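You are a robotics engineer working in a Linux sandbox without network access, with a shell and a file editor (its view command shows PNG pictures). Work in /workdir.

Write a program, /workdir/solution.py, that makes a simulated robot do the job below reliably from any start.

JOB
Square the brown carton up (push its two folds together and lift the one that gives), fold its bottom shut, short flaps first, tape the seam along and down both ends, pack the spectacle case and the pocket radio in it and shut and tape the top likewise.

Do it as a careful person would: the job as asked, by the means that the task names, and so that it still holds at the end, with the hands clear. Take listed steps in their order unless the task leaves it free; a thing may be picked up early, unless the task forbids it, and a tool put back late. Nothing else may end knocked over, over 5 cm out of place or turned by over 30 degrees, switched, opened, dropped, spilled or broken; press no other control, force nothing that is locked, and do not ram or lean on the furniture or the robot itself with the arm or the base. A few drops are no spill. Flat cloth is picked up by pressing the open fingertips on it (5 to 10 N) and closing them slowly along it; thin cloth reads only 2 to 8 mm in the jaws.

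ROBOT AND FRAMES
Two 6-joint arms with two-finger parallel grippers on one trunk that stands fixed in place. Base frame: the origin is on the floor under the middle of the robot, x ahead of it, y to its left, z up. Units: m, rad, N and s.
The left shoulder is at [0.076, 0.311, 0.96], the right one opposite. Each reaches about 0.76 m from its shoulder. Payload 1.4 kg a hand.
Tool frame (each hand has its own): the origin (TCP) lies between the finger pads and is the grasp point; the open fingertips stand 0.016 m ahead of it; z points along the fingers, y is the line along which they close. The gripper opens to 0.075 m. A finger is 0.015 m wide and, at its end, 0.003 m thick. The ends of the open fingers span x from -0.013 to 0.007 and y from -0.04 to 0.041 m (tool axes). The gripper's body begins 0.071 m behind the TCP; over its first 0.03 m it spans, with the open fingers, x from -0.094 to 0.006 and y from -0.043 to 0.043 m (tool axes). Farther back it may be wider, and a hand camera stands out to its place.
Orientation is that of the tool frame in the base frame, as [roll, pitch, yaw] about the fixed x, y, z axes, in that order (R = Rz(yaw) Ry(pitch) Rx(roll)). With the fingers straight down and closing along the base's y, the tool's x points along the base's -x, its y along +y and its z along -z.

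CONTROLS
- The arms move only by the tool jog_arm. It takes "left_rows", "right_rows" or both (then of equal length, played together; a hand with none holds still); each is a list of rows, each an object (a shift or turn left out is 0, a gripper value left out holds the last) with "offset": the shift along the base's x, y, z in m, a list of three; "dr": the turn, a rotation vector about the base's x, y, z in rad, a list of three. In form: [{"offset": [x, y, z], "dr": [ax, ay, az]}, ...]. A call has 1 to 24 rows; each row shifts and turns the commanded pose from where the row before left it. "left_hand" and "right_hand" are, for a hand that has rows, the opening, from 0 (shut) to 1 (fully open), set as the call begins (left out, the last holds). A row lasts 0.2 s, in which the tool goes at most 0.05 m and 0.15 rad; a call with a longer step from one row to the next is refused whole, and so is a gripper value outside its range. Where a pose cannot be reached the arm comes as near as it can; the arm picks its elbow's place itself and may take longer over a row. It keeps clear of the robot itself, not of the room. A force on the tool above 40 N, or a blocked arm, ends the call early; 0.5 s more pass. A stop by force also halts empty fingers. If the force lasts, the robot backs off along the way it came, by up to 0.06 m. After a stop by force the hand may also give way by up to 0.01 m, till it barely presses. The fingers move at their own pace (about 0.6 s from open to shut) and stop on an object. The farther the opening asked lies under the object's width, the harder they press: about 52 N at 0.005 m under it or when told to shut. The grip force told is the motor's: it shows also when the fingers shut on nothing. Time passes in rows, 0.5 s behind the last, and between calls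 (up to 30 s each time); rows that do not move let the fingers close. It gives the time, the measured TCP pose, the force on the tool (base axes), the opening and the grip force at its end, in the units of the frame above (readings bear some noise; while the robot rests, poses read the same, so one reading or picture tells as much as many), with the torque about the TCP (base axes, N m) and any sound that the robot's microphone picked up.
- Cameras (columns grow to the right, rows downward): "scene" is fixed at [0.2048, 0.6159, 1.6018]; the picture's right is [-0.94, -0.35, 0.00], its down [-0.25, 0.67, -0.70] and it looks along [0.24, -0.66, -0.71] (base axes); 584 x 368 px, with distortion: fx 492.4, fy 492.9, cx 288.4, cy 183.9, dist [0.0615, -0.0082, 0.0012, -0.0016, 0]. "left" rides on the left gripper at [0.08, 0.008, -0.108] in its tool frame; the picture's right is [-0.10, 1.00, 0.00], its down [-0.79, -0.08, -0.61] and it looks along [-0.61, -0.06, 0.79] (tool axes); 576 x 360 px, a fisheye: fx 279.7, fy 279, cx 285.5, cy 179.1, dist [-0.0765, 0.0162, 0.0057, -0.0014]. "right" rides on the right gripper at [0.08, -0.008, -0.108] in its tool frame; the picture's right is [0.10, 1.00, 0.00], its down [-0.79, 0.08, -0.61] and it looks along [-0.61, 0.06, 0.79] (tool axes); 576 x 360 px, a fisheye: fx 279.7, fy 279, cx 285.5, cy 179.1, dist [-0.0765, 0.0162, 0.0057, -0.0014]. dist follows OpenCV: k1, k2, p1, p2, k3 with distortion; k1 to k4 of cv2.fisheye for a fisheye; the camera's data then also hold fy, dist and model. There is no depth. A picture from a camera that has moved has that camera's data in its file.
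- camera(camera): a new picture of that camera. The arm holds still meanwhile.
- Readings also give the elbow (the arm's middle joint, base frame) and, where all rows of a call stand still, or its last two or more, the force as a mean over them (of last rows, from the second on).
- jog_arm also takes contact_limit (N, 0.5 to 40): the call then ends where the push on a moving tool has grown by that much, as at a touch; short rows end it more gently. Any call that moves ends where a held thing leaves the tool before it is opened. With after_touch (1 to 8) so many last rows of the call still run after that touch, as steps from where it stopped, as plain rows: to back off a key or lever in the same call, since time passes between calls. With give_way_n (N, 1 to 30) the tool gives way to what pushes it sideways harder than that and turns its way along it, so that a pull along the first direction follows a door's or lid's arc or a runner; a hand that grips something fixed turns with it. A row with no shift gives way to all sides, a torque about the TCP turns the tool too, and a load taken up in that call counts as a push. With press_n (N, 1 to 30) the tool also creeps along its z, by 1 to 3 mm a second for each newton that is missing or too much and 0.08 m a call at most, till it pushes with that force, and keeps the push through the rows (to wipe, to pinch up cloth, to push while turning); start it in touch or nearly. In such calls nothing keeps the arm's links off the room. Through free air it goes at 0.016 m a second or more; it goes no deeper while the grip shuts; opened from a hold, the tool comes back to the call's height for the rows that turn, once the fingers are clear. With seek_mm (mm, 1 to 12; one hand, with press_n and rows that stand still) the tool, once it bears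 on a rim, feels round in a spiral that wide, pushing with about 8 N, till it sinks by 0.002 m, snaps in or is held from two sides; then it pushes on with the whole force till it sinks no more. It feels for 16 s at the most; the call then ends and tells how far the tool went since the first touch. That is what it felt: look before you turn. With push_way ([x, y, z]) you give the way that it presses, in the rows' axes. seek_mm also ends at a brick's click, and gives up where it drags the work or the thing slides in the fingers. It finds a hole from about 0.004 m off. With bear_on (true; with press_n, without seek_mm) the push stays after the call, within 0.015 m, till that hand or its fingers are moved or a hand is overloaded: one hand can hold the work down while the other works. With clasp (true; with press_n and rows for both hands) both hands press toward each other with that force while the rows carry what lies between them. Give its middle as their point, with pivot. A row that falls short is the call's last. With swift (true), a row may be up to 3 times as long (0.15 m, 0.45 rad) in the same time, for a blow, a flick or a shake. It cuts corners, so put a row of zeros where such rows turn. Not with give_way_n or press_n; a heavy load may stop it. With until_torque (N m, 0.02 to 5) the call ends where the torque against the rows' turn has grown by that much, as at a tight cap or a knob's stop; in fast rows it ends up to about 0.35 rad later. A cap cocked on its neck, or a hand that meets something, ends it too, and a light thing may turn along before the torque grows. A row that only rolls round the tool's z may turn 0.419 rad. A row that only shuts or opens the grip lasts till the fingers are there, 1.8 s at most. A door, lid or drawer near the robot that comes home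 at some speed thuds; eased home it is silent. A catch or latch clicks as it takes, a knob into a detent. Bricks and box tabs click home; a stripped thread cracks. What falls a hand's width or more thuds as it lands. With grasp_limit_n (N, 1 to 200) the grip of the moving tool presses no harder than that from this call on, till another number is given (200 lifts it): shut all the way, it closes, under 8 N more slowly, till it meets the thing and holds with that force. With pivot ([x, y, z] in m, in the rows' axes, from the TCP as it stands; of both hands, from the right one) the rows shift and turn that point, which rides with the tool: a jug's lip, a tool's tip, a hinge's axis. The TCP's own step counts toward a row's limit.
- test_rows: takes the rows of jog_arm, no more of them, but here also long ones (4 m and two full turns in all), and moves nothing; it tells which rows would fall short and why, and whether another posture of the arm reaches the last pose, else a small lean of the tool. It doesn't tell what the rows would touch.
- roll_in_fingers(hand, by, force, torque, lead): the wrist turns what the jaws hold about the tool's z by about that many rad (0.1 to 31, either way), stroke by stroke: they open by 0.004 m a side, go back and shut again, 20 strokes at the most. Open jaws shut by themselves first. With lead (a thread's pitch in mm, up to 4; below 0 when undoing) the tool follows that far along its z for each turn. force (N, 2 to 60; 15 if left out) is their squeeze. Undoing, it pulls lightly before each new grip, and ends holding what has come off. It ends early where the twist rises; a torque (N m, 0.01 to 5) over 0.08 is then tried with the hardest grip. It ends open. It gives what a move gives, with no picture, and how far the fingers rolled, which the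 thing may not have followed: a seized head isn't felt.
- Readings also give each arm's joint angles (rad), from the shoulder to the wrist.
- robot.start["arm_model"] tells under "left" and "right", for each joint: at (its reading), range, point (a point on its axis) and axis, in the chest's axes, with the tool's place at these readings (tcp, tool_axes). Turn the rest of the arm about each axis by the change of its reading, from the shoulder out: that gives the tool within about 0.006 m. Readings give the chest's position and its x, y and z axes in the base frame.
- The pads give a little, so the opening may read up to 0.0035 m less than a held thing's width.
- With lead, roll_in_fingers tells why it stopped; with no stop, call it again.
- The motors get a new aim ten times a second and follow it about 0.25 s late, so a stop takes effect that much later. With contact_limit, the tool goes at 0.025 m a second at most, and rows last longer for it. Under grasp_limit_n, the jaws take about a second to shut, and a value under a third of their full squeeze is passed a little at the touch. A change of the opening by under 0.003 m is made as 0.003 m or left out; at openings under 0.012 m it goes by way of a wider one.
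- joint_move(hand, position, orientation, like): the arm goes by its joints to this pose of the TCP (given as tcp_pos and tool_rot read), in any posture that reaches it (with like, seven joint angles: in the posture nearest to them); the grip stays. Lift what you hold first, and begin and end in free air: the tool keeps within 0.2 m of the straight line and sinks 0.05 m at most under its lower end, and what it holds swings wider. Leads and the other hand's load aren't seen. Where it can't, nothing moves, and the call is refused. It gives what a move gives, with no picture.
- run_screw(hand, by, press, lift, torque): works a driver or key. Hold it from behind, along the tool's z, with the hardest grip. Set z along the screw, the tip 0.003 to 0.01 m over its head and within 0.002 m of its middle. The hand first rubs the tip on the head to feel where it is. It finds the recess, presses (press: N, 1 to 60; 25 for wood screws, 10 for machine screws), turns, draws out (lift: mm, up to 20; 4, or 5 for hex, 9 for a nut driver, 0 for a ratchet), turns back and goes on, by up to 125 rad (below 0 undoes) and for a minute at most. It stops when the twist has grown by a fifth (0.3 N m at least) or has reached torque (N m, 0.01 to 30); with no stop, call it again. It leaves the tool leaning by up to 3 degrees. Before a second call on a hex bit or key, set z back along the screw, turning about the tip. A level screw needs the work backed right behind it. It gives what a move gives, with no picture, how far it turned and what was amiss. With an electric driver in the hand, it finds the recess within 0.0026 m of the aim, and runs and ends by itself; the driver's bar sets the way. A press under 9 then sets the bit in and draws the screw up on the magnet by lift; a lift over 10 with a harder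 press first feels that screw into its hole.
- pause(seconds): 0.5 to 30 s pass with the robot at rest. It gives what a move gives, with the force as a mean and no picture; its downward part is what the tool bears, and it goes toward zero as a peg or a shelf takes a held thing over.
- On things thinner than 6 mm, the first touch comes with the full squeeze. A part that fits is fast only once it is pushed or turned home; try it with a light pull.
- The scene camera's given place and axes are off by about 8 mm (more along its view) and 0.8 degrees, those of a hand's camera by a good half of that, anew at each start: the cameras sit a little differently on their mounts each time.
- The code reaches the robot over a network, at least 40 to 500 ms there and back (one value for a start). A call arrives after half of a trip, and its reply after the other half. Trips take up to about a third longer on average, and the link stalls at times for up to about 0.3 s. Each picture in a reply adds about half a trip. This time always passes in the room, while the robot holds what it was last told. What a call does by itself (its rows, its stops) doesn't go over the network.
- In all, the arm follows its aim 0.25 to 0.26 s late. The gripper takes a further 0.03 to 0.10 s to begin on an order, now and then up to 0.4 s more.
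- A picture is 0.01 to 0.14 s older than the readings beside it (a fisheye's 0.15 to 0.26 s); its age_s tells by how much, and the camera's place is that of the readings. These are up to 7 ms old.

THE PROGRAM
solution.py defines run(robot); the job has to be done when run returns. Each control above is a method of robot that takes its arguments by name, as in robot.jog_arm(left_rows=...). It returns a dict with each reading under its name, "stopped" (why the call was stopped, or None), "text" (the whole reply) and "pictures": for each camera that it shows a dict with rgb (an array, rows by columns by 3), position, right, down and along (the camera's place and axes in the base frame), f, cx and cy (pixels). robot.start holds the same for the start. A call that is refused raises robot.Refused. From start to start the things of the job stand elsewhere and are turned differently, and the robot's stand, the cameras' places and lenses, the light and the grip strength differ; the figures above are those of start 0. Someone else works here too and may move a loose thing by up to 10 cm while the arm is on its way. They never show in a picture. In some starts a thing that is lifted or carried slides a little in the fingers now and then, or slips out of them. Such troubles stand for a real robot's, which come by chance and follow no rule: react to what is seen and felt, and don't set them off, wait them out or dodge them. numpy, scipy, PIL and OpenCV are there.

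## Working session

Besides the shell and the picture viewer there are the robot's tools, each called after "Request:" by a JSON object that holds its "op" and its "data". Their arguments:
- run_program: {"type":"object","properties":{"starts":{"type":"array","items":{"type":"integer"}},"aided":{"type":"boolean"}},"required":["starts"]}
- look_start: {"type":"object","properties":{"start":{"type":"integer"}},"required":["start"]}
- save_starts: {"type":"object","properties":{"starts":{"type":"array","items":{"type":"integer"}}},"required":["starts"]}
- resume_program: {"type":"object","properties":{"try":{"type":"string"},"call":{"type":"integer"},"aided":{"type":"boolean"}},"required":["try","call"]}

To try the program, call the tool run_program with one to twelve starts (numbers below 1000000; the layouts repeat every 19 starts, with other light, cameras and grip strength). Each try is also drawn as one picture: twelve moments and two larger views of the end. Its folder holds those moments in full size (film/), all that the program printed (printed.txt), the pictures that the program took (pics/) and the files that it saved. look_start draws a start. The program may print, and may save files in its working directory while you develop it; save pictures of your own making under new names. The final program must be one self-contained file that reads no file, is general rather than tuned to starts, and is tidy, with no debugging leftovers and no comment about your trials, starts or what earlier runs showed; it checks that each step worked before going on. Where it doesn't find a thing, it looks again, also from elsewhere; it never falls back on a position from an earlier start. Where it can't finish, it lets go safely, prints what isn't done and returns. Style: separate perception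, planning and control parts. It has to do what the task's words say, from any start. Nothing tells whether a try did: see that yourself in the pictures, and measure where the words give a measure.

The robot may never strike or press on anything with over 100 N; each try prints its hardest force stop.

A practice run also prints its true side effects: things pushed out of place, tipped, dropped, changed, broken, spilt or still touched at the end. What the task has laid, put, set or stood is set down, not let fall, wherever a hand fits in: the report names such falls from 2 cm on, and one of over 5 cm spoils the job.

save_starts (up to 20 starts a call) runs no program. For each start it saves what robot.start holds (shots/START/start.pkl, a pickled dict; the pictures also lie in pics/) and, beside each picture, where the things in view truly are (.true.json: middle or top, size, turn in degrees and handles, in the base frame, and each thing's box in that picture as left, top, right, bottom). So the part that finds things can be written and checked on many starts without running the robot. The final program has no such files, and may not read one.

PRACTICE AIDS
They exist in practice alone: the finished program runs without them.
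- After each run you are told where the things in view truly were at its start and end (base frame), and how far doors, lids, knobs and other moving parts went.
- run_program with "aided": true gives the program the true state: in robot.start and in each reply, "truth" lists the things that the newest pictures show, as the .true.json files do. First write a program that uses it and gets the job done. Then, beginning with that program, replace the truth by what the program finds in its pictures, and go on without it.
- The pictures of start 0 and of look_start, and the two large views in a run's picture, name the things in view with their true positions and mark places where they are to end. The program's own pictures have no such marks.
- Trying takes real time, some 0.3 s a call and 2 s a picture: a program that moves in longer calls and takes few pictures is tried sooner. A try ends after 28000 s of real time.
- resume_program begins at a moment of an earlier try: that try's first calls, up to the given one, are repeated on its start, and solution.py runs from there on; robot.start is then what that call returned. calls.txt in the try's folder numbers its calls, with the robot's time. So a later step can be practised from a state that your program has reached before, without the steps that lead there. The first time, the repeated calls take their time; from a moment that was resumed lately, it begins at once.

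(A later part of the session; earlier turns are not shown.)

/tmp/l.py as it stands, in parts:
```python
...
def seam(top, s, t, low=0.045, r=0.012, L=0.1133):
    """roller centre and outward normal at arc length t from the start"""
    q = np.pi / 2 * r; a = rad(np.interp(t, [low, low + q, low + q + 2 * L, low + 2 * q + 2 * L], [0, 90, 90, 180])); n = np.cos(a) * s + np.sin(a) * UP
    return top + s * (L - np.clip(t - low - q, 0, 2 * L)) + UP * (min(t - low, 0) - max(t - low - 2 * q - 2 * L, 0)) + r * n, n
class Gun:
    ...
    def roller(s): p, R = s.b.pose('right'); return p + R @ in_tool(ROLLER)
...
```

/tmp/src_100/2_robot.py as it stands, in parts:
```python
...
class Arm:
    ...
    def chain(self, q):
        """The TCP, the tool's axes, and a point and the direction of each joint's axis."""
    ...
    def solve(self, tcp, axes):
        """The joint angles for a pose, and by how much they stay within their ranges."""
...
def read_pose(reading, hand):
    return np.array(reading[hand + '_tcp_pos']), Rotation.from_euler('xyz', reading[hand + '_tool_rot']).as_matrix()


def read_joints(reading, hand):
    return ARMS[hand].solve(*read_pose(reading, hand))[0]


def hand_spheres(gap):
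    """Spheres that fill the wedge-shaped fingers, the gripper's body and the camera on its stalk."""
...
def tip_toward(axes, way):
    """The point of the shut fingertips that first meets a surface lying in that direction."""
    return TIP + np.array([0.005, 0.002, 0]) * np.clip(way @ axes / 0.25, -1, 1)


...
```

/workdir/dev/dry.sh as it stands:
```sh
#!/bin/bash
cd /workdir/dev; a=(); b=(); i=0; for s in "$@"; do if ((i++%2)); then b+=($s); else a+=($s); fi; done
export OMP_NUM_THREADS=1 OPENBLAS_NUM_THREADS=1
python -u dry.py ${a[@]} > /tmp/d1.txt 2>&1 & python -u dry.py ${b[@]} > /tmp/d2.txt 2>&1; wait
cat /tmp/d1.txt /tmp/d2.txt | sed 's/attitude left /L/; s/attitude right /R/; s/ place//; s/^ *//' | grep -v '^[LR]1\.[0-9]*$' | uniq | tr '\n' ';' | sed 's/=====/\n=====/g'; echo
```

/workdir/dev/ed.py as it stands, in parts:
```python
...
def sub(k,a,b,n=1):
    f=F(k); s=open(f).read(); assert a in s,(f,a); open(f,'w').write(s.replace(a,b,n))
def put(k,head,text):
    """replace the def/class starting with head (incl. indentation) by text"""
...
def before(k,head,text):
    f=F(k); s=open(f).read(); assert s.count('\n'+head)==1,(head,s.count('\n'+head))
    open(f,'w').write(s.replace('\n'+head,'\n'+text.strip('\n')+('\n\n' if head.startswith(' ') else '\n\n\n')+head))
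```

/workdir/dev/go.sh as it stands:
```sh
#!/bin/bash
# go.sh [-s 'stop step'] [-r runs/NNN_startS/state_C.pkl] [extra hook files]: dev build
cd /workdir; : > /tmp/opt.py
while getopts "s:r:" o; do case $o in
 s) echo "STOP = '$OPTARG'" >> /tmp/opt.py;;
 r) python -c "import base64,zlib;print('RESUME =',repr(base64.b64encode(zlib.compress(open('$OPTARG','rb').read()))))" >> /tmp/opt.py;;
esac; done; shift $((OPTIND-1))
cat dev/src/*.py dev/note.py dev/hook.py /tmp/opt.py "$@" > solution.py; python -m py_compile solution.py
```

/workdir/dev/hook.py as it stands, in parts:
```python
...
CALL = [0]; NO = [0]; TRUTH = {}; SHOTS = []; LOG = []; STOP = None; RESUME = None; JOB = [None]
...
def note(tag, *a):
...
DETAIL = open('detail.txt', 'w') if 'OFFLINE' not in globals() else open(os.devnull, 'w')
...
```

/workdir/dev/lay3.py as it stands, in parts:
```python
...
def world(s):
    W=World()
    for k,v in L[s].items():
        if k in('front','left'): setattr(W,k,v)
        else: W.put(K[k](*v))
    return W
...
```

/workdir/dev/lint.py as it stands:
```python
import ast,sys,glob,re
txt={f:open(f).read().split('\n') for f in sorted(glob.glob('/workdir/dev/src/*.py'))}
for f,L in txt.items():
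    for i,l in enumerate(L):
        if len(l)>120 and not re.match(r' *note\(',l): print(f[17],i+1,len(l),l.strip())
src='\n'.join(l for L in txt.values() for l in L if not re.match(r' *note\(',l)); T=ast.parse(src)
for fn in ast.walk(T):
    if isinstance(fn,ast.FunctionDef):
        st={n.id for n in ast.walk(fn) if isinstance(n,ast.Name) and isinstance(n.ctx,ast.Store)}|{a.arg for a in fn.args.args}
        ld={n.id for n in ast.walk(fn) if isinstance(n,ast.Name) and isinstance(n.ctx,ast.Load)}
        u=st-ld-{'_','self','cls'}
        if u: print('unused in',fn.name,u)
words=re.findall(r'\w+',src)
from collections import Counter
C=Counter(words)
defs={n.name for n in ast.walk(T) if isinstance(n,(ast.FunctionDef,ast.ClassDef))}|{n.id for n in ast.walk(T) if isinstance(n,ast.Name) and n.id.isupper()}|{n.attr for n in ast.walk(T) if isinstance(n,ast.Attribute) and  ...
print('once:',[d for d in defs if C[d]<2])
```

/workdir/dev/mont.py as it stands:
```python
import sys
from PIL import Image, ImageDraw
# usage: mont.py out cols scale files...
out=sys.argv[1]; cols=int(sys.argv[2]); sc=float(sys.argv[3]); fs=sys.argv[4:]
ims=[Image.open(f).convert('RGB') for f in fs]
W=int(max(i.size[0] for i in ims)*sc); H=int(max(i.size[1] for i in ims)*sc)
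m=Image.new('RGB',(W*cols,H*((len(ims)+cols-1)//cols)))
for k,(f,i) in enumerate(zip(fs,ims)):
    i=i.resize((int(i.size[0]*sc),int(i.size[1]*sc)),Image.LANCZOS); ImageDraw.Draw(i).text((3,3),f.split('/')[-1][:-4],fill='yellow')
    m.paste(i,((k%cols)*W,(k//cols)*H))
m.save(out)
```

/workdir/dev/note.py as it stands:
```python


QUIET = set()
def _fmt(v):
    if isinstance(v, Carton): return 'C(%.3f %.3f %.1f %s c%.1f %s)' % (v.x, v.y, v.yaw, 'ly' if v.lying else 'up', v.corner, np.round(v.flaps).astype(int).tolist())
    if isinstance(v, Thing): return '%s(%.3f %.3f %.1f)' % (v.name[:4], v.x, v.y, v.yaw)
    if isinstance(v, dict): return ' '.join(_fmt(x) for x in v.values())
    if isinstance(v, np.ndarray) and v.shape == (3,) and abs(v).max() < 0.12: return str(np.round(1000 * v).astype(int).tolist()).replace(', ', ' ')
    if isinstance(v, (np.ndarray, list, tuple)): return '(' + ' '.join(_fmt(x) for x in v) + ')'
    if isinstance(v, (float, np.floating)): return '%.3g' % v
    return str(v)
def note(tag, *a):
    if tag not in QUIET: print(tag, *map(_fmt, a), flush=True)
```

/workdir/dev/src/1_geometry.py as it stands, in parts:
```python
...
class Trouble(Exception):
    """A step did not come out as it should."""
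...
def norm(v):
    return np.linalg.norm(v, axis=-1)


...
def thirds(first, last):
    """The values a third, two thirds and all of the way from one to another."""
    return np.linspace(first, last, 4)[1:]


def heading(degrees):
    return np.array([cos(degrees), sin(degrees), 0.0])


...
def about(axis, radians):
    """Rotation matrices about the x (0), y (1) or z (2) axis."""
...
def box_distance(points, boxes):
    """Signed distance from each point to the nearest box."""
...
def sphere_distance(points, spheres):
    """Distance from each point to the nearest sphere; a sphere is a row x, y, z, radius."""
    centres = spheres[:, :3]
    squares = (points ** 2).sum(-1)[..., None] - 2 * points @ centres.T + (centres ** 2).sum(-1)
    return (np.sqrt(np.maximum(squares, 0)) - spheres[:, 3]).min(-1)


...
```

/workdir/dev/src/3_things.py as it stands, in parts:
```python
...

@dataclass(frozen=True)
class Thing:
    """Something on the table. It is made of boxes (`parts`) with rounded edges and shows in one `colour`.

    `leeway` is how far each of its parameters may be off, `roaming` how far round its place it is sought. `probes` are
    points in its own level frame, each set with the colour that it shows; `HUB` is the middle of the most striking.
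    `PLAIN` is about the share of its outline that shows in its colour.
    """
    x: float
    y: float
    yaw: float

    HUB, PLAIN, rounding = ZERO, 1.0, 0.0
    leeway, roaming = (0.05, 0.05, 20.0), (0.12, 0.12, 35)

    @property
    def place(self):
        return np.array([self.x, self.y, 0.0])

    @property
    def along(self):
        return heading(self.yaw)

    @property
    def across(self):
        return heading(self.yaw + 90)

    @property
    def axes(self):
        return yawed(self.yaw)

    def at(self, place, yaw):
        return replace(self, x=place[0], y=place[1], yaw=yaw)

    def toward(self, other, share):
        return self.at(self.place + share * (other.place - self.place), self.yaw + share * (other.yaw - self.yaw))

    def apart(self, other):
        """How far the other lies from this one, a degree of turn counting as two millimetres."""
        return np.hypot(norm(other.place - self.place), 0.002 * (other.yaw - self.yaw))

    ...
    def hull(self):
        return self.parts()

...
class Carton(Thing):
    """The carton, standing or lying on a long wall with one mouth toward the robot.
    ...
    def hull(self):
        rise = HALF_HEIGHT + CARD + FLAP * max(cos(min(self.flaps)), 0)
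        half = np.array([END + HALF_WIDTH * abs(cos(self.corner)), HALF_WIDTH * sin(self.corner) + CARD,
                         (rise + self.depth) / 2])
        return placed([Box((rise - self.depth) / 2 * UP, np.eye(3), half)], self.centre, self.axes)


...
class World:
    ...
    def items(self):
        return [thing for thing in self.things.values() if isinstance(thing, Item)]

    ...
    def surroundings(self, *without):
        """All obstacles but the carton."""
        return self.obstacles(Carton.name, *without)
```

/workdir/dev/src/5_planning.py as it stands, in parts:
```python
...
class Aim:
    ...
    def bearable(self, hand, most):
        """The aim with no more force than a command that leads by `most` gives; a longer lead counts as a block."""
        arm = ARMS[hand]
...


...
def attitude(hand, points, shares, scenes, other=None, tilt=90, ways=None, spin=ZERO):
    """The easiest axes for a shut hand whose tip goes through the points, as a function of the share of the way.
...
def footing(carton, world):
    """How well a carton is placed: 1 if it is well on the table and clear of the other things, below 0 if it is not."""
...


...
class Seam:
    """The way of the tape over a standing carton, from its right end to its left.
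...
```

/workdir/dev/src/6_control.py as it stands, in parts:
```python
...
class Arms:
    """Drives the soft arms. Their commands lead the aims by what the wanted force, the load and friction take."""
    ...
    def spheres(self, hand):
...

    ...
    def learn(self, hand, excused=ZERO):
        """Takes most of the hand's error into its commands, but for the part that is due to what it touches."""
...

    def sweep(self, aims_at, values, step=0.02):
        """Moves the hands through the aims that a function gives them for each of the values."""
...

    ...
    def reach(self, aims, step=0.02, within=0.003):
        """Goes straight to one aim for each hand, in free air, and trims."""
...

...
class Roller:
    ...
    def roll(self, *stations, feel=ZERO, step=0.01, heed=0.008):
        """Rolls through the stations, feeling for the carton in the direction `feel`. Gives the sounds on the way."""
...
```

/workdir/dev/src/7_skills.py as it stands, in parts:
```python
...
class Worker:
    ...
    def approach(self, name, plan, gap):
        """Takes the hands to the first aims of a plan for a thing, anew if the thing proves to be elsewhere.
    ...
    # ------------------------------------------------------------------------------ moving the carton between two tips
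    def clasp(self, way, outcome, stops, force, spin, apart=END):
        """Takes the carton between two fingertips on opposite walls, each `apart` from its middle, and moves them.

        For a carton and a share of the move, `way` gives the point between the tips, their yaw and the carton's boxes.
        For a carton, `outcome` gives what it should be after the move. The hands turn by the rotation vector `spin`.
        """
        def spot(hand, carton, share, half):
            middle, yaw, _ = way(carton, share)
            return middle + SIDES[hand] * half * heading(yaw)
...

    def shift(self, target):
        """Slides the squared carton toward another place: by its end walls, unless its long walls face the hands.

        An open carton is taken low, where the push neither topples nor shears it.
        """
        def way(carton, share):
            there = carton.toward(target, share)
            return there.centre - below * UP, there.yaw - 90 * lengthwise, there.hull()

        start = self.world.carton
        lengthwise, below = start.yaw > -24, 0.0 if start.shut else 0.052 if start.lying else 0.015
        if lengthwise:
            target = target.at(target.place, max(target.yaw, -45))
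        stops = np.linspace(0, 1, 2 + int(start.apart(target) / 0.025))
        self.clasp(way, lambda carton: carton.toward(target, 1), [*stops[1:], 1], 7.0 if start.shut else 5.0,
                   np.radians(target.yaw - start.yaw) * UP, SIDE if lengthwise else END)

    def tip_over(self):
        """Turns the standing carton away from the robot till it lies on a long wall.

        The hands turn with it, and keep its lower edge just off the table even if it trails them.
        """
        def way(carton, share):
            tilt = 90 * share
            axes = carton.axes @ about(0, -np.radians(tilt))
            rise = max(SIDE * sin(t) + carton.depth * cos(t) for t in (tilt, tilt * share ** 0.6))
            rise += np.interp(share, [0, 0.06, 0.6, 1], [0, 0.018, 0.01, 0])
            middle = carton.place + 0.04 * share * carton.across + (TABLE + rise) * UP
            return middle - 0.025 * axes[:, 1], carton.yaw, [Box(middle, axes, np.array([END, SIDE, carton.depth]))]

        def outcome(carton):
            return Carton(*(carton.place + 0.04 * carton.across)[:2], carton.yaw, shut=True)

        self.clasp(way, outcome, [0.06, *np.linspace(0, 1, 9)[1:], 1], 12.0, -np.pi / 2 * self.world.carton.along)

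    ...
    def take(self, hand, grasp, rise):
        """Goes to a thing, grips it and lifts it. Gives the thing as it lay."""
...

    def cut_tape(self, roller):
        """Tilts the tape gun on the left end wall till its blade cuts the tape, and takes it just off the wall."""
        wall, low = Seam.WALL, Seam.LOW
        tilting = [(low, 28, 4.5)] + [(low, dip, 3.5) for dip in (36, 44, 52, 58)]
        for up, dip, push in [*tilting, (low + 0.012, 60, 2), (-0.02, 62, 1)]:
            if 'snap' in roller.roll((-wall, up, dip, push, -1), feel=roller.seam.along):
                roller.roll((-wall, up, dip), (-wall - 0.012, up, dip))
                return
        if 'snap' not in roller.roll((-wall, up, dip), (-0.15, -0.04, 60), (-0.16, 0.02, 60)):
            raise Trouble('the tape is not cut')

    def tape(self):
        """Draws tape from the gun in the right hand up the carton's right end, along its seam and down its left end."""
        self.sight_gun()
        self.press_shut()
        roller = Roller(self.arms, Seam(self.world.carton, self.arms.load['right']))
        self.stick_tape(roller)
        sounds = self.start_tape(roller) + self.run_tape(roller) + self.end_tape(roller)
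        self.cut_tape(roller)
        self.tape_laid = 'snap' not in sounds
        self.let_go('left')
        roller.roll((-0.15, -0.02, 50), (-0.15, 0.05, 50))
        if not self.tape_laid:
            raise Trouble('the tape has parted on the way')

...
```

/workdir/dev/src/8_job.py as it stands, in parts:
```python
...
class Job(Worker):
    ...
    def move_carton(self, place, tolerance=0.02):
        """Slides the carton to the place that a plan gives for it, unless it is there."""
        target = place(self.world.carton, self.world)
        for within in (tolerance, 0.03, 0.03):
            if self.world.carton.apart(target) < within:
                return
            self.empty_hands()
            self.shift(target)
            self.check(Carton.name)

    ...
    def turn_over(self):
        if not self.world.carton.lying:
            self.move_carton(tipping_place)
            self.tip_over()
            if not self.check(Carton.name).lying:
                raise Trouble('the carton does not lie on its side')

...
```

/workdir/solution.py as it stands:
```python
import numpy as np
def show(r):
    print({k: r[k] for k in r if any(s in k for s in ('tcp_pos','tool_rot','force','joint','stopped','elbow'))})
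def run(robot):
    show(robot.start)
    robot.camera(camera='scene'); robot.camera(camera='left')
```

Request:
{"op": "resume_program", "data": {"try": "104_start57", "call": 297, "aided": true}}

```text
start 57: the program ran to its end; ended at 550 s after 2 calls; force stops 0; side effects: tape gun is still touched; picture: runs/105_start57/film.png
truly, at the start (base frame, m): spectacle case middle [0.456, 0.22, 0.757], turned 0.0 degrees; brown carton inside top [0.486, -0.071, 0.813], turned -121.0 degrees; pocket radio middle [0.538, 0.217, 0.77], turned 86.0 degrees; brown carton right wall middle [0.425, -0.25, 0.739], turned to 2.0 degrees (shut 90.0, open 0.0); brown carton right bottom flap middle [0.357, -0.209, 0.739], turned to -0.0 degrees (shut 90.0, open 0.0); brown carton right top flap middle [0.494, -0.291, 0.739], turned to -0.0 degrees (shut 90.0, open 0.0); red tape gun middle [0.497, -0.593, 0.764], turned -3.0 degrees; brown carton back wall middle [0.443, -0.22, 0.746], turned to 178.0 degrees (shut 90.0, open 0.0); brown carton back bottom flap middle [0.371, -0.177, 0.746], turned to 0.0 degrees (shut 90.0, open 0.0); brown carton back top flap middle [0.515, -0.263, 0.746], turned to 0.0 degrees (shut 90.0, open 0.0); lost property tray middle [0.496, 0.218, 0.742], turned -2.0 degrees
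truly, at the end (base frame, m): brown carton middle [0.445, -0.183, 0.856], turned -26.0 degrees; spectacle case middle [0.456, 0.22, 0.757], turned 0.0 degrees; brown carton inside top [0.479, -0.114, 0.896], turned -26.0 degrees; pocket radio middle [0.538, 0.217, 0.77], turned 86.0 degrees; brown carton back bottom flap middle [0.502, -0.082, 0.902], turned to 90.3 degrees (shut 90.0, open 0.0); brown carton front bottom flap middle [0.462, -0.148, 0.902], turned to 90.4 degrees (shut 90.0, open 0.0); brown carton left bottom flap middle [0.415, -0.084, 0.894], turned to 96.8 degrees (shut 90.0, open 0.0); red tape gun middle [0.314, -0.039, 0.965], turned -36.0 degrees; brown carton back wall middle [0.519, -0.048, 0.856], turned to 92.5 degrees (shut 90.0, open 0.0); brown carton right bottom flap middle [0.549, -0.147, 0.895], turned to 95.1 degrees (shut 90.0, open 0.0); brown carton left wall middle [0.382, -0.066, 0.856], turned to 87.5 degrees (shut 90.0, open 0.0); brown carton right wall middle [0.582, -0.165, 0.856], turned to 87.5 degrees (shut 90.0, open 0.0); brown carton back top flap middle [0.519, -0.048, 0.773], turned to 0.4 degrees (shut 90.0, open 0.0); brown carton left top flap middle [0.382, -0.066, 0.777], turned to 0.0 degrees (shut 90.0, open 0.0); brown carton front top flap middle [0.445, -0.182, 0.773], turned to 0.4 degrees (shut 90.0, open 0.0); lost property tray middle [0.496, 0.218, 0.742], turned -2.0 degrees
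truly, parts that move: brown carton right wall turns from 90 (shut) to 0 (open) degrees: 2 at the start, 2 to 134.4 on the way, 87.5 at the end; brown carton right bottom flap turns from 90 (shut) to 0 (open) degrees: -0 at the start, -0 to 157.1 on the way, 95.1 at the end; brown carton right top flap turns from 90 (shut) to 0 (open) degrees: -0 at the start, -0 to -0 on the way, -0 at the end; brown carton back wall turns from 90 (shut) to 0 (open) degrees: 178 at the start, 45.6 to 178 on the way, 92.5 at the end; brown carton back bottom flap turns from 90 (shut) to 0 (open) degrees: 0 at the start, -9.2 to 90.3 on the way, 90.3 at the end; brown carton back top flap turns from 90 (shut) to 0 (open) degrees: 0 at the start, -0.9 to 1.5 on the way, 0.4 at the end; brown carton left bottom flap turns from 90 (shut) to 0 (open) degrees: 0 at the start, 0 to 160.2 on the way, 96.8 at the end; brown carton front bottom flap turns from 90 (shut) to 0 (open) degrees: 0 at the start, -1.7 to 90.5 on the way, 90.4 at the end
{'stopped': 'stopped in row 5 (right hand): the arm was blocked; the commanded pose is now the measured one', 'left_tcp_pos': [0.4854, -0.0902, 0.9228], 'left_tool_rot': [-2.213, 0.423, 2.901], 'left_force': [-0.3, 0.0, -0.7], 'left_grasp_force': 27.4, 'left_joint angles': [0.518, 0.908, 0.0, 1.038, 0.499, 0.792, 0.36], 'left_elbow': [0.258, 0.187, 1.1221], 'right_tcp_pos': [0.2659, -0.0028, 1.0291], 'right_tool_rot': [-1.861, 0.824, -0.875], 'right_force': [0.4, -1.1, -3.9], 'right_grasp_force': 51.6, 'right_joint angles': [1.145, -0.469, 0.0, 2.632, -0.393, 1.799, -0.681], 'right_elbow': [0.019, -0.3901, 1.195], "right joints allow a turn about the tool's z of": [2.793, -1.222], 'stopped in row 5 (right hand)': 'the arm was blocked; the commanded pose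 is now the measured one'}
```

```bash
cd /workdir; ls runs/105_start57/pics | tail -3; python dev/mont.py /tmp/m.png 2 1 $(ls runs/105_start57/pics/*.png | tail -2); cat > /tmp/t.py <<'E'
exec(open('/workdir/dev/off.py').read())
R = {'right_tcp_pos': [0.2659, -0.0028, 1.0291], 'right_tool_rot': [-1.861, 0.824, -0.875],'left_tcp_pos': [0.4854, -0.0902, 0.9228], 'left_tool_rot': [-2.213, 0.423, 2.901]}
q = read_joints(R, 'right'); print(q.round(2), ARMS['right'].solve(*read_pose(R, 'right'))[1])
s = ARMS['right'].spheres(q, hand_spheres(.022)); l = ARMS['left'].spheres(read_joints(R, 'left'), hand_spheres(0))
for name, b in zip(('trunk', 'mast', 'b1', 'b2'), BODY):
    d = box_distance(s[:, :3], [b]) - s[:, 3]; print(name, d.min().round(3), s[d.argmin()].round(3))
d = sphere_distance(s[:, :3], l) - s[:, 3]; print('left', d.min().round(3), s[d.argmin()].round(3))
print(ARMS['right'].chain(q)[2].round(3))
E
python /tmp/t.py
```

```text
343_scene.png
344_left.json
344_left.png
[ 1.14 -0.47  1.06 -0.39 -0.23 -0.68] 0.42175304708636796
trunk 0.099 [ 0.234 -0.141  0.986  0.018]
mast 0.095 [ 0.151 -0.099  1.148  0.036]
b1 0.062 [ 0.117 -0.175  1.108  0.04 ]
b2 0.234 [0.177 0.005 1.084 0.014]
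left 0.118 [0.265 0.004 1.054 0.003]
[[ 0.06  -0.3    0.96 ]
 [ 0.068 -0.282  0.96 ]
 [ 0.019 -0.39   1.196]
 [ 0.117 -0.175  1.108]
 [ 0.147 -0.109  1.094]
 [ 0.147 -0.109  1.094]]
```

View /tmp/m.png

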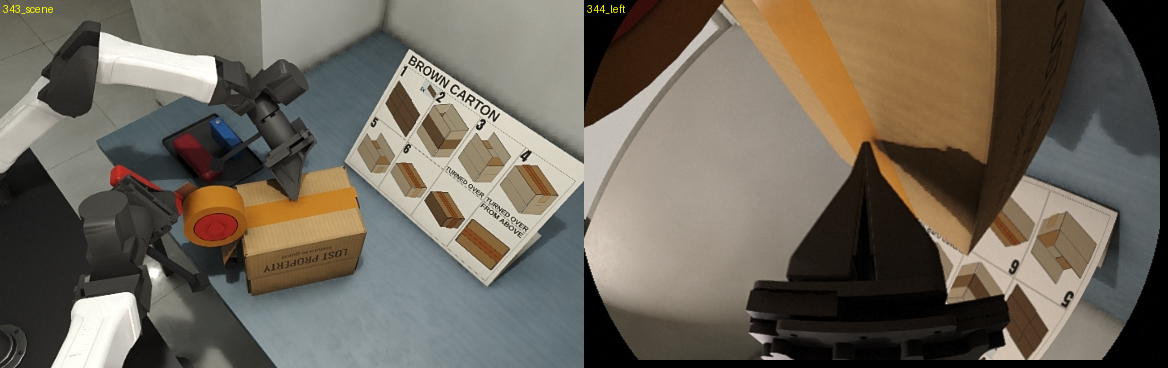

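```bash
cd /workdir/dev/src; grep -n "^def \|^class " 5_planning.py | sed -n 12,60p | tr '\n' ';'; echo; awk '/^def taping_place/,/^def packing_place/' 5_planning.py | head -70; cat ../ed.py
```

```text
174:def best_place(thing, rate, start, spread, content=0.0):;181:class Squaring:;253:def squaring_place(world):;267:def pinching(centre, axes, wall, angle, slant, side, reach):;279:class Upending:;330:def upending_place(carton, world, target):;339:class Creasing:;364:class Grasp:;426:def taking_ease(hand, grasps, thing, boxes):;432:class Seam:;498:class Stroke(namedtuple('Stroke', 'wall side angle hold', defaults=[0])):;525:def full_bend(carton, strokes):;529:def folding_attitude(hand, carton, strokes, boxes, other=None):;546:def easiest_strokes(carton, choices, boxes, others):;560:def folding_place(carton, world):;569:def taping_place(carton, world, content=0.0):;582:def tipping_place(carton, world):;593:def clear_place(carton, world):;601:def carrying_for(guns, world):;607:def parking_place(gun, carrying, work, world):;622:def resting_place(home, carrying, world):;635:class Packing:;673:def packing_for(item, carton, boxes):;683:def is_berthed(item, carton):;691:def drawing_for(item, carton, boxes):;703:def nominal_packing(world):;707:def packing_place(carton, world, content=0.0):;723:def pinch_for(trays, world):;733:def tray_place(world):;
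def taping_place(carton, world, content=0.0):
    """Where, and how turned, the standing carton is best taped."""
    boxes = world.surroundings(Gun.name)

    def rate(there):
        shut = there.folded(dict.fromkeys(range(4), 90))
        placing = min(footing(shut, world), (there.x - world.front - 0.07) / 0.02)
        away = 1.5 * np.hypot(there.x - 0.44, there.y + 0.11) + 0.01 * abs(there.yaw + 39)
        return min(Seam(shut).ease(boxes), placing, 1) - away

    return best_place(carton, rate, [0.47, -0.13, -40], [0.025, 0.04, 5], content)


def tipping_place(carton, world):
    """Where the standing carton is best tipped away from the robot."""
    def rate(there):
        lying = Carton(*(there.place + 0.04 * there.across)[:2], there.yaw, shut=True)
        edge = there.x - carton.depth * there.across[0] - END * abs(there.along[0]) - world.front
        placing = min(footing(there, world), footing(lying, world), edge / 0.02 + 2.5, 1)
        return placing - 2 * np.hypot(there.x - 0.43, there.y + 0.12) - 0.015 * abs(there.yaw + 78)

    return best_place(carton, rate, [0.45, -0.15, -78], [0.03, 0.04, 6])


def clear_place(carton, world):
    """The nearest place at which the carton leaves the reserved places free."""
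    def rate(there):
        return min(footing(there, world), 1) - 3 * there.apart(carton) - 0.005 * abs(there.yaw + 70)

    return best_place(carton, rate, [carton.x, carton.y - 0.03, -60], [0.02, 0.05, 10], 0.3)


def carrying_for(guns, world):
    """The first grasp that takes the tape gun with ease at each of these places, else the easiest."""
    boxes = world.surroundings(Gun.name)
    return max(CARRYINGS, key=lambda grasp: round(min(grasp.skewed('right', gun, boxes)[1] for gun in guns), 2))


def parking_place(gun, carrying, work, world):
    """Where the tape gun can be laid down from the carrying grasp and taken in the taping grasp, clear of the work."""
    boxes, body = world.surroundings(Gun.name), Gun.own_spheres()[:, :3]

    def rate(there):
        aims = [grasp.on(there, up) for grasp in (carrying, TAPING) for up in (0, 0.09)]
        way = np.array([body @ on.axes.T + on.centre for on in (gun.toward(there, share) for share in (0.3, 0.6, 1))])
        clear = min((norm((way[-1] - work.place)[:, :2]).min() - 0.17) / 0.05, box_distance(way, boxes).min() / 0.04,
                    (there.x - world.front - 0.02) / 0.04)
        eases = ease('right', *poses_of(aims), [boxes] * len(aims), hand_spheres(0.055))
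        return min(eases.min(), clear, 1) - norm(there.place - gun.place) - 0.002 * abs(there.yaw - gun.yaw)

    return best_place(gun, rate, [gun.x - 0.03, -0.58, 55], [0.03, 0.05, 15])


def resting_place(home, carrying, world):
    """The place nearest to its own at which the tape gun can be laid down from a grasp."""
    boxes = world.surroundings(Gun.name)

    def rate(there):
        aims = [carrying.on(there, up) for up in (0, 0.08)]
        shift = there.place - home.place + 0.075 * (there.along - home.along)
        away = np.hypot(norm(shift), 0.0015 * (there.yaw - home.yaw))
        return min(ease('right', *poses_of(aims), [boxes] * 2, hand_spheres(0.055)).min(), 0.45) - 6 * away

    return best_place(home, rate, [home.x, home.y, home.yaw], [0.015, 0.015, 8])


class Packing:
    """How the left hand stands an item in the carton: toward its right end, clear of the left flap's sweep.

    The item is gripped near that end, so that the hand's camera fits in too, and leans so that the fingers do.
import re,glob
def F(k): return glob.glob('/workdir/dev/src/%d_*.py'%k)[0]
def sub(k,a,b,n=1):
    f=F(k); s=open(f).read(); assert a in s,(f,a); open(f,'w').write(s.replace(a,b,n))
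def put(k,head,text):
    """replace the def/class starting with head (incl. indentation) by text"""
    f=F(k); L=open(f).read().split('\n'); i=[n for n,l in enumerate(L) if l.startswith(head)]; assert len(i)==1,(head,i); i=i[0]
    ind=len(head)-len(head.lstrip()); j=i+1
    while j<len(L) and (not L[j].strip() or len(L[j])-len(L[j].lstrip())>ind): j+=1
    while not L[j-1].strip(): j-=1
    new=text.strip('\n').split('\n') if text.strip() else []
    if not new:
        while j<len(L) and not L[j].strip(): j+=1
    open(f,'w').write('\n'.join(L[:i]+new+L[j:]))
def before(k,head,text):
    f=F(k); s=open(f).read(); assert s.count('\n'+head)==1,(head,s.count('\n'+head))
    open(f,'w').write(s.replace('\n'+head,'\n'+text.strip('\n')+('\n\n' if head.startswith(' ') else '\n\n\n')+head))
```

```bash
cd /workdir/dev; cp -r src /tmp/src_104; cat > /tmp/e.py <<'E'
from ed import *
before(5, 'class Creasing:', '''
@dataclass(frozen=True)
class Clasping:
    """A move of the carton between two fingertips on opposite walls, each `apart` from its middle.

    For a share of the move, `way` gives the point between the tips, their yaw and the carton's boxes. The tips press
    with `force`, turn by the rotation vector `spin` and are trimmed at the `stops`. `outcome` is the carton afterwards.
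    """
    carton: Carton

    def along(self, share):
        return heading(self.way(share)[1])

    def spot(self, hand, share, half):
        return self.way(share)[0] + SIDES[hand] * half * self.along(share)

    def attitudes(self, boxes):
        """Each hand's axes as a function of the share, and how easy they are."""
        shares, offs = (0, 0, 0.25, 0.5, 0.75, 1, 1), (0.035, 0.005, 0.005, 0.005, 0.005, 0.005, 0.035)
        scenes, along = [self.way(share)[2] + boxes for share in shares], np.array([*map(self.along, shares)])
        axes, eases = {}, {}
        for hand, side in SIDES.items():
            points = [self.spot(hand, share, self.apart + off) for share, off in zip(shares, offs)]
            axes[hand], eases[hand] = attitude(hand, points, shares, scenes, ways=-side * along, spin=self.spin)
        return axes, min(eases.values())


@dataclass(frozen=True)
class Sliding(Clasping):
    """The carton slides to its `outcome`. An open one is taken low, where the push neither topples nor shears it."""
    outcome: Carton
    by_long_walls: bool = False

    @property
    def apart(self):
        return SIDE if self.by_long_walls else END

    @property
    def force(self):
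        return 7.0 if self.carton.shut else 5.0

    @property
    def spin(self):
        return np.radians(self.outcome.yaw - self.carton.yaw) * UP

    @property
    def stops(self):
        return np.linspace(0, 1, 2 + int(self.carton.apart(self.outcome) / 0.025))[1:]

    def way(self, share):
        there = self.carton.toward(self.outcome, share)
        below = 0.0 if there.shut else 0.052 if there.lying else 0.015
        return there.centre - below * UP, there.yaw - 90 * self.by_long_walls, there.hull()


def sliding_for(carton, target, boxes):
    """Toward a place by the end walls, unless the long walls face the hands and are the easier to take."""
    by_ends = Sliding(carton, carton.toward(target, 1))
    if carton.yaw < -36:
        return by_ends
    by_long_walls = Sliding(carton, carton.at(target.place, max(target.yaw, -45)), True)
    return max(by_ends, by_long_walls, key=lambda sliding: min(sliding.attitudes(boxes)[1], 0.6))


class Tipping(Clasping):
    """The standing carton turns away from the robot till it lies on a long wall.

    The hands turn with it, and keep its lower edge just off the table even if it trails them.
    """
    apart, force, stops = END, 12.0, (0.06, *np.linspace(0, 1, 9)[1:])

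    @property
    def spin(self):
        return -np.pi / 2 * self.carton.along

    @property
    def outcome(self):
        return Carton(*(self.carton.place + 0.04 * self.carton.across)[:2], self.carton.yaw, shut=True)

    def way(self, share):
        carton, tilt = self.carton, 90 * share
        axes = carton.axes @ about(0, -np.radians(tilt))
        rise = max(SIDE * sin(t) + carton.depth * cos(t) for t in (tilt, tilt * share ** 0.6))
        rise += np.interp(share, [0, 0.06, 0.6, 1], [0, 0.018, 0.01, 0])
        middle = carton.toward(self.outcome, share).place + (TABLE + rise) * UP
        return middle - 0.025 * axes[:, 1], carton.yaw, [Box(middle, axes, np.array([END, SIDE, carton.depth]))]
''')
sub(5, "        lying = Carton(*(there.place + 0.04 * there.across)[:2], there.yaw, shut=True)\n", "")
sub(5, "footing(lying, world), edge", "footing(Tipping(there).outcome, world), edge")
put(7, '    def clasp(', '''
    def clasp(self, clasping_for):
        """Takes the carton between two fingertips and makes the move that a function gives for it."""
        def plan(carton):
            clasping = clasping_for(carton)
            axes = clasping.attitudes(self.world.surroundings())[0]
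            aims = {hand: Aim(clasping.spot(hand, 0, clasping.apart + 0.035), axes[hand](0)) for hand in HANDS}
            return aims, (clasping, axes)

        def aims_at(share, off=0.0):
            along, push = clasping.along(share), 0.0 if off else clasping.force
            return {hand: Aim(clasping.spot(hand, share, half + off), axes[hand](share), -side * push * along,
                              tip_toward(axes[hand](share), -side * along)).bearable(hand, 0.088)
                    for hand, side in SIDES.items()}

        planned, axes = self.approach(Carton.name, plan, 0.0)
        clasping, half, reached = replace(planned, carton=self.world.carton), planned.apart, 0
        self.world.put(clasping.outcome, clasping.carton)
        self.arms.reach(aims_at(0, 0.02), within=0.01)
        self.arms.reach(aims_at(0, 0.007), within=0.004)
        for share in [0, 0, *clasping.stops, 1]:
            errors = self.arms.sweep(aims_at, thirds(reached, share))
            along, reached = clasping.along(share), share
            wider = (errors['right'] - errors['left']) @ along / 2
            half += wider
            note('clasp', share, half, errors['left'], errors['right'])
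            if abs(half - clasping.apart) > 0.012:
                raise Trouble('the carton is not between the fingertips')
            for hand, side in SIDES.items():
                self.arms.learn(hand, side * wider * along)
        self.arms.sweep(lambda off: aims_at(1, off), [1e-4, 0.015, 0.035])
''')
put(7, '    def shift(', '')
put(7, '    def tip_over(', '')
sub(8, "            self.shift(target)\n", "            self.clasp(lambda carton: sliding_for(carton, target, self.world.surroundings()))\n")
sub(8, "            self.tip_over()\n", "            self.clasp(Tipping)\n")
put(7, '    def cut_tape(', '''
    def cut_tape(self, roller):
        """Tilts the tape gun on the left end wall till its blade cuts the tape. Gives the stations off that wall."""
        wall, low = Seam.WALL, Seam.LOW
        tilting = [(low, 28, 4.5)] + [(low, dip, 3.5) for dip in (36, 44, 52, 58)]
        for up, dip, push in [*tilting, (low + 0.012, 60, 2), (-0.02, 62, 1)]:
            if 'snap' in roller.roll((-wall, up, dip, push, -1), feel=roller.seam.along):
                return (-wall, up, dip), (-wall - 0.012, up, dip)
        if 'snap' in roller.roll((-wall, up, dip), (-0.15, -0.04, 60), (-0.16, 0.02, 60)):
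            return (-0.16, 0.02, 60),
        raise Trouble('the tape is not cut')
''')
sub(7, """        self.cut_tape(roller)
        self.tape_laid = 'snap' not in sounds
""", """        off_the_wall = self.cut_tape(roller)
        self.tape_laid = 'snap' not in sounds
        roller.roll(*off_the_wall)
""")
sub(7, "            return (-0.16, 0.02, 60),\n", "            return [(-0.16, 0.02, 60)]\n")
sub(7, "                return (-wall, up, dip), (-wall - 0.012, up, dip)\n", "                return [(-wall, up, dip), (-wall - 0.012, up, dip)]\n")
E
PYTHONPATH=. python /tmp/e.py; grep -n "shift(\|tip_over" src/*.py *.py dry.sh | grep -v mount_shift; python lint.py; cat >> hook.py <<'E'
_follow = Arms.follow
def follow_(self, paths, step, **o):
    try: return _follow(self, paths, step, **o)
    finally:
        for h, p in paths.items():
            d = norm(p[-1][0] - read_pose(self.reading, h)[0])
            if d > 0.088: print('  #%d lead' % CALL[0], h, '%.3f' % d, [f.name for f in traceback.extract_stack()[-6:-2]], np.round(self.bias[h], 2), file=DETAIL)
Arms.follow = follow_
E
cd ..; (LOW=0.0 dev/dry.sh 8 3 2>&1 | tail -12 | cut -c1-300)
```

```text
c3.py:12:    if model=='tool': return np.hstack([about_tcp(R),shift(np.eye(3)),mount]),[.04]*3+[.004]*3+ms
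c3.py:13:    if model=='base': return np.hstack([about_tcp(np.eye(3)),shift(np.eye(3)),mount]),[.04]*3+[.004]*3+ms
c3.py:14:    if model=='jrot': return np.hstack([about_tcp(w[3:].T),shift(np.eye(3)),mount]),[.04]*3+[.004]*3+ms
c3.py:18:    if model=='mixed2': return np.hstack([J,about_tcp(w[3:].T),shift(np.eye(3)),mount]),[.005]*3+[.02]*3+[.03]*3+[.003]*3+ms
c3.py:19:    if model=='joint2': return np.hstack([J,shift(np.eye(3)),mount]),[.01]*3+[.04]*3+[.003]*3+ms
c3.py:20:    if model=='joint3': return np.hstack([J,shift(R),mount]),[.01]*3+[.04]*3+[.005]*3+ms
c3.py:21:    if model=='joint4': return np.hstack([J,shift(np.eye(3)),mount]),[.01,.02,.025,.05,.03,.04]+[.004]*3+ms
once: []

===== 8;The carton is packed and taped.;452 calls 3348 rows 148 pictures 57 s;
===== 3;The carton is packed and taped.;492 calls 3629 rows 172 pictures 56 s;
```

```bash
cd /workdir; dev/go.sh -s 'packing the spec' -r runs/104_start65/state_324.pkl
```

```text
(no output)
```

Request:
{"op": "resume_program", "data": {"try": "104_start65", "call": 324, "aided": true}}

```text
start 65: the program ran to its end; ended at 843 s after 149 calls; force stops 0; side effects: none; picture: runs/106_start65/film.png
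truly, at the start (base frame, m): brown carton middle [0.479, 0.015, 0.737], turned -93.0 degrees; spectacle case middle [0.58, 0.296, 0.757], turned -105.0 degrees; brown carton inside top [0.44, 0.017, 0.813], turned -93.0 degrees; pocket radio middle [0.556, 0.218, 0.77], turned -19.0 degrees; red tape gun middle [0.519, -0.489, 0.764], turned -15.0 degrees; brown carton right bottom flap middle [0.391, -0.166, 0.739], turned to -0.0 degrees (shut 90.0, open 0.0); brown carton back bottom flap middle [0.389, -0.131, 0.746], turned to 0.0 degrees (shut 90.0, open 0.0); brown carton right wall middle [0.471, -0.17, 0.739], turned to 2.0 degrees (shut 90.0, open 0.0); brown carton back wall middle [0.473, -0.135, 0.746], turned to 178.0 degrees (shut 90.0, open 0.0); brown carton back top flap middle [0.556, -0.138, 0.746], turned to 0.0 degrees (shut 90.0, open 0.0)
truly, at the end (base frame, m): brown carton middle [0.498, -0.085, 0.782], turned -54.0 degrees; spectacle case middle [0.58, 0.296, 0.757], turned -105.0 degrees; brown carton inside top [0.436, -0.13, 0.743], turned -54.0 degrees; pocket radio middle [0.556, 0.218, 0.77], turned -19.0 degrees; brown carton front top flap middle [0.499, -0.084, 0.866], turned to -1.0 degrees (shut 90.0, open 0.0); brown carton left top flap middle [0.372, -0.042, 0.862], turned to 0.0 degrees (shut 90.0, open 0.0); brown carton back top flap middle [0.378, -0.18, 0.866], turned to 1.0 degrees (shut 90.0, open 0.0); brown carton right top flap middle [0.504, -0.223, 0.862], turned to -0.1 degrees (shut 90.0, open 0.0); brown carton left wall middle [0.372, -0.042, 0.782], turned to 87.4 degrees (shut 90.0, open 0.0); brown carton front bottom flap middle [0.467, -0.107, 0.737], turned to 90.2 degrees (shut 90.0, open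 0.0); brown carton back wall middle [0.378, -0.18, 0.782], turned to 92.6 degrees (shut 90.0, open 0.0); brown carton left bottom flap middle [0.396, -0.072, 0.744], turned to 94.8 degrees (shut 90.0, open 0.0); brown carton right wall middle [0.504, -0.223, 0.782], turned to 87.4 degrees (shut 90.0, open 0.0); brown carton back bottom flap middle [0.409, -0.158, 0.737], turned to 90.2 degrees (shut 90.0, open 0.0); brown carton right bottom flap middle [0.48, -0.193, 0.741], turned to 90.3 degrees (shut 90.0, open 0.0); red tape gun middle [0.476, -0.431, 0.764], turned 50.0 degrees
truly, parts that move: brown carton right bottom flap turns from 90 (shut) to 0 (open) degrees: -0 at the start, -0.1 to 154.4 on the way, 90.3 at the end; brown carton back bottom flap turns from 90 (shut) to 0 (open) degrees: 0 at the start, -8.5 to 90.4 on the way, 90.2 at the end; brown carton right wall turns from 90 (shut) to 0 (open) degrees: 2 at the start, 2 to 135 on the way, 87.4 at the end; brown carton back wall turns from 90 (shut) to 0 (open) degrees: 178 at the start, 45 to 178 on the way, 92.6 at the end; brown carton back top flap turns from 90 (shut) to 0 (open) degrees: 0 at the start, -1 to 1.6 on the way, 1 at the end; brown carton left bottom flap turns from 90 (shut) to 0 (open) degrees: 0 at the start, 0 to 161.8 on the way, 94.8 at the end; brown carton front bottom flap turns from 90 (shut) to 0 (open) degrees: 0 at the start, -2.2 to 90.5 on the way, 90.2 at the end; brown carton left wall turns from 90 (shut) to 0 (open) degrees: 2 at the start, 2 to 135 on the way, 87.4 at the end
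#324 turning the    #375 STOP stopped in row 3 (left hand): the arm was blocked; the commanded pose is now the measured one []
#375 TROUBLE ['turn_over', 'clasp', 'follow_']
Trouble: stopped in row 3 (left hand): the arm was blocked; the commanded pose is now the measured one.
  #395 STOP stopped in row 3 (left hand): the arm was blocked; the commanded pose is now the measured one []
#395 TROUBLE ['turn_over', 'clasp', 'follow_']
Trouble: stopped in row 3 (left hand): the arm was blocked; the commanded pose is now the measured one.
#447 standing it  #473 packing the  end #473 t=842 cpu=24
```

```bash
cd /workdir; cut -c1-170 runs/106_start65/detail.txt | head -75
```

```text
STEP turning the carton over
#324 t=599 turning the carton over
place tipping_place 0.998 (0.429 -0.12 -78) 0.126
attitude left 2.03 (-2.32 4.46 -46.6) 1
attitude right -0.241 (-0.0015 1.54 -52.9) 3.8
attitude left 2.32 (0 0 -19.6) 1.75
attitude right 2.32 (0 0 -19.6) 1.34
attitude left 2.32 (0 0 -19.6) 1.75
attitude right 2.32 (0 0 -19.6) 1.34
  #331 look ok 0.86/4.1 C(0.472 -0.114 -25.7 up c88.2 [90, 89, 84, 86]) ERR -1 3 z0.856 y0.1 t90 c=88 b:98/94/90/90 t:-0/-/1/0
clasp 0 0.0767 [-2 -3 4] [2 -1 2]
clasp 0 0.0764 [2 0 2] [1 1 1]
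clasp 0.333 0.0765 [5 1 2] [3 2 1]
clasp 0.667 0.0759 [3 0 2] [2 2 0]
clasp 1 0.0759 [2 -1 2] [1 0 0]
clasp 1 0.0758 [2 -1 2] [1 0 0]
  #344 look ok 0.90/3.9,0.90/3.9 C(0.429 -0.120 -46.0 up c87.7 [90, 89, 83, 90]) ERR -2 3 z0.856 y0.3 t90 c=87 b:98/94/90/90 t:-0/-/0/-0
attitude left 2.32 (0 0 -32.1) 1.1
attitude right 2.07 (-0.146 12.7 -31.1) 1.4
  #351 look ok 0.86/3.9 C(0.428 -0.121 -46.1 up c87.2 [90, 89, 86, 89]) ERR -2 2 z0.856 y0.1 t90 c=87 b:98/94/90/90 t:-0/-0/0/-0
clasp 0 0.113 [2 -2 3] [2 0 1]
clasp 0 0.113 [1 -1 3] [2 -1 0]
clasp 0.333 0.113 [-7 -2 -1] [2 2 0]
clasp 0.667 0.114 [-2 0 -2] [1 0 0]
clasp 1 0.114 [1 2 -3] [-1 1 -1]
clasp 1 0.114 [1 1 -2] [-1 1 -1]
  #364 look ok 0.92/4.0,0.89/4.0 C(0.428 -0.119 -78.7 up c87.4 [90, 88, 90, 88]) ERR -2 3 z0.856 y-0.3 t90 c=87 b:98/94/90/90 t:-0/-0/1/-0
attitude left 2.29 (-18.5 86.1 0.252) 1.23
attitude right 2.03 (-8.09 65.2 -6.54) 1.92
  #370 look ok 0.92/3.9 C(0.427 -0.121 -78.2 up c87.6 [90, 87, 87, 80]) ERR -3 1 z0.856 y0.2 t90 c=87 b:98/94/90/90 t:-0/-0/1/-0
clasp 0 0.11 [1 -3 6] [-2 3 4]
clasp 0 0.11 [4 -2 6] [4 -2 0]
  #375 STOP stopped in row 3 (left hand): the arm was blocked; the commanded pose is now the measured one []
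  #375 lead left 0.092 ['persist', 'turn_over', 'clasp', 'sweep'] [-0.01  0.02 -0.    0.01  0.01 -0.01]
#375 TROUBLE ['turn_over', 'clasp', 'follow_']
  #383 look ok 0.79/4.2,0.89/4.1 C(0.423 -0.110 -78.8 up c87.1 [90, 88, 89, 89]) ERR -2 2 z0.856 y0.1 t90 c=87 b:98/93/90/90 t:-0/-0/-0/0
place tipping_place 0.998 (0.429 -0.12 -78) 0.964
attitude left 2.26 (-18.2 83.2 0.423) 1.35
attitude right 2.04 (-6.1 69.6 -9.62) 1.53
  #389 look ok 0.90/3.9 C(0.422 -0.110 -78.9 up c87.4 [90, 87, 87, 89]) ERR -3 2 z0.856 y-0.0 t90 c=87 b:98/93/90/90 t:-0/-0/-0/0
clasp 0 0.111 [5 -5 8] [3 0 1]
clasp 0 0.11 [7 -3 8] [6 -3 1]
  #395 STOP stopped in row 3 (left hand): the arm was blocked; the commanded pose is now the measured one []
#395 TROUBLE ['turn_over', 'clasp', 'follow_']
  #403 look ok 0.77/4.3,0.91/4.1 C(0.419 -0.099 -78.7 up c86.9 [90, 88, 89, 88]) ERR -2 3 z0.856 y0.3 t90 c=87 b:97/93/90/90 t:-0/-0/0/1
place tipping_place 0.998 (0.429 -0.12 -78) 0.942
attitude left 2.32 (0 0 0.649) 1.1
attitude right 2.32 (0 0 0.649) 1.47
  #409 look ok 0.94/3.9 C(0.419 -0.098 -79.1 up c87.1 [90, 88, 90, 89]) ERR -3 4 z0.856 y-0.2 t90 c=87 b:97/93/90/90 t:-0/-0/0/-
clasp 0 0.113 [1 0 3] [-1 1 2]
clasp 0 0.112 [2 0 1] [1 0 2]
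clasp 1 0.112 [1 0 1] [2 1 1]
clasp 1 0.112 [1 0 1] [2 0 1]
  #421 look ok 0.95/3.8,0.94/3.8 C(0.432 -0.120 -76.8 up c87.3 [90, 88, 90, 88]) ERR -3 3 z0.856 y-0.2 t90 c=87 b:97/93/90/90 t:-0/-0/0/-
attitude left 2.31 (-20.5 87.3 0.778) 1.5
attitude right 1.97 (-7.55 62.6 -10.1) 1.72
  #427 look ok 0.92/3.8 C(0.431 -0.121 -76.2 up c87.3 [90, 88, 87, 88]) ERR -4 2 z0.856 y0.4 t90 c=87 b:97/93/90/90 t:-0/-0/0/1
clasp 0 0.11 [2 -6 6] [3 1 6]
clasp 0 0.11 [4 -3 6] [7 -3 2]
clasp 0.06 0.11 [-3 8 -20] [-9 8 -8]
clasp 0.125 0.11 [-5 3 -10] [-2 2 0]
clasp 0.25 0.111 [-2 -2 4] [0 -3 0]
clasp 0.375 0.111 [-1 -2 6] [-1 -2 1]
clasp 0.5 0.111 [0 0 3] [0 0 0]
clasp 0.625 0.111 [0 0 3] [-1 0 0]
clasp 0.75 0.111 [0 -1 3] [0 -1 -1]
clasp 0.875 0.111 [0 -1 3] [-1 -1 -1]
clasp 1 0.112 [-5 0 4] [-3 1 9]
clasp 1 0.111 [-5 0 4] [-3 1 9]
  #447 look ok 0.88/3.9,0.75/3.9 C(0.466 -0.113 -76.3 ly c90.0 [0, 0, 0, 0]) ERR -4 3 z0.813 y0.1 t180 c=87 b:96/92/90/90 t:-0/-0/-0/1
STEP standing it on its bottom
#447 t=790 standing it on its bottom
packing for (-0.24 -3.11 0.35 -3.67 0.55 -4.33)
packing for (-0.23 -2.77 0.48 -3.4 0.21 -4.01)
place packing_place 0.97 (0.417 -0.115 -55.1) -0.0753
```

```bash
cd /workdir; for d in runs/103* runs/104*; do echo -n "$(basename $d) "; grep -B6 -m1 '^clasp 0.06' $d/detail.txt | grep -E 'attitude left|clasp 0.06' | tr '\n' ' '; grep -B1 -m1 '^clasp 0.06' $d/detail.txt | head -1; done; grep -l "turn_over" runs/*/printed.txt
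```

```text
103_start39 attitude left 2.3 (-19 87.2 0.999) 1.16 clasp 0.06 0.11 [-9 4 -23] [-1 7 -1] clasp 0 0.111 [2 -2 4] [3 -1 0]
103_start40 attitude left 2.32 (-22.2 87.2 0) 1.1 clasp 0.06 0.111 [-11 1 -23] [-3 5 1] clasp 0 0.112 [2 -3 5] [3 -3 0]
103_start41 attitude left 2.3 (-17.7 89.5 0.891) 1.09 clasp 0.06 0.112 [-4 5 -18] [-5 5 -8] clasp 0 0.112 [2 -3 6] [5 -2 0]
103_start47 attitude left 2.31 (-19.3 87.4 0.598) 1.21 clasp 0.06 0.111 [-6 5 -20] [-3 6 -2] clasp 0 0.111 [5 -3 7] [3 -3 -2]
103_start54 attitude left 2.28 (-16.2 84.8 0.711) 1.08 clasp 0.06 0.111 [-8 5 -21] [-3 6 -4] clasp 0 0.111 [4 -1 6] [4 -1 2]
103_start75 attitude left 2.3 (-19.2 86.5 -1.01) 1.28 clasp 0.06 0.11 [-5 6 -20] [-4 6 -2] clasp 0 0.11 [4 -4 7] [2 -3 0]
104_start57 attitude left 2.31 (-20.7 87.6 0.0324) 1.31 clasp 0.06 0.109 [-4 5 -18] [-5 4 -5] clasp 0 0.109 [3 -3 6] [5 -2 1]
104_start58 attitude left 2.32 (-19.3 87.9 0) 1.1 clasp 0.06 0.111 [-9 4 -22] [-2 6 1] clasp 0 0.111 [4 -1 6] [0 -1 0]
104_start59 attitude left 2.27 (-18.5 83.7 0.501) 1.25 clasp 0.06 0.11 [-8 4 -22] [-3 7 0] clasp 0 0.111 [4 -3 6] [4 -3 -1]
104_start60 attitude left 2.29 (-16.7 86.7 -0.26) 1.3 clasp 0.06 0.111 [-5 5 -20] [-5 6 -4] clasp 0 0.112 [2 -6 8] [5 -5 -3]
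104_start61 attitude left 2.32 (-21.6 87.8 -0.22) 1.32 clasp 0.06 0.11 [-10 3 -23] [-3 6 0] clasp 0 0.11 [4 -3 5] [3 -2 -1]
104_start62 attitude left 2.32 (-19.5 87.9 0) 1.1 clasp 0.06 0.109 [-7 2 -21] [-2 5 -1] clasp 0 0.11 [7 0 7] [3 -1 0]
104_start63 attitude left 2.29 (-17.6 85.6 1.14) 1.3 clasp 0.06 0.11 [-3 6 -19] [-5 6 -4] clasp 0 0.11 [5 -3 7] [4 -3 0]
104_start65 runs/060_start0/printed.txt
runs/061_start0/printed.txt
runs/063_start0/printed.txt
runs/075_start15/printed.txt
runs/077_start1/printed.txt
runs/077_start15/printed.txt
runs/085_start32/printed.txt
runs/087_start45/printed.txt
runs/104_start65/printed.txt
runs/106_start65/printed.txt
```

```bash
cd /workdir/dev; cat > /tmp/e.py <<'E'
from ed import *
sub(5, "apart, force, stops = END, 12.0, (0.06, *np.linspace(0, 1, 9)[1:])", "apart, force, stops = END, 12.0, (0.02, 0.04, 0.06, *np.linspace(0, 1, 9)[1:])")
E
PYTHONPATH=. python /tmp/e.py; sed -i 's/if d > 0.088:/if d > 0.07:/' hook.py; cd ..; dev/go.sh -s 'standing it on' -r runs/104_start65/state_324.pkl
```

```text
(no output)
```

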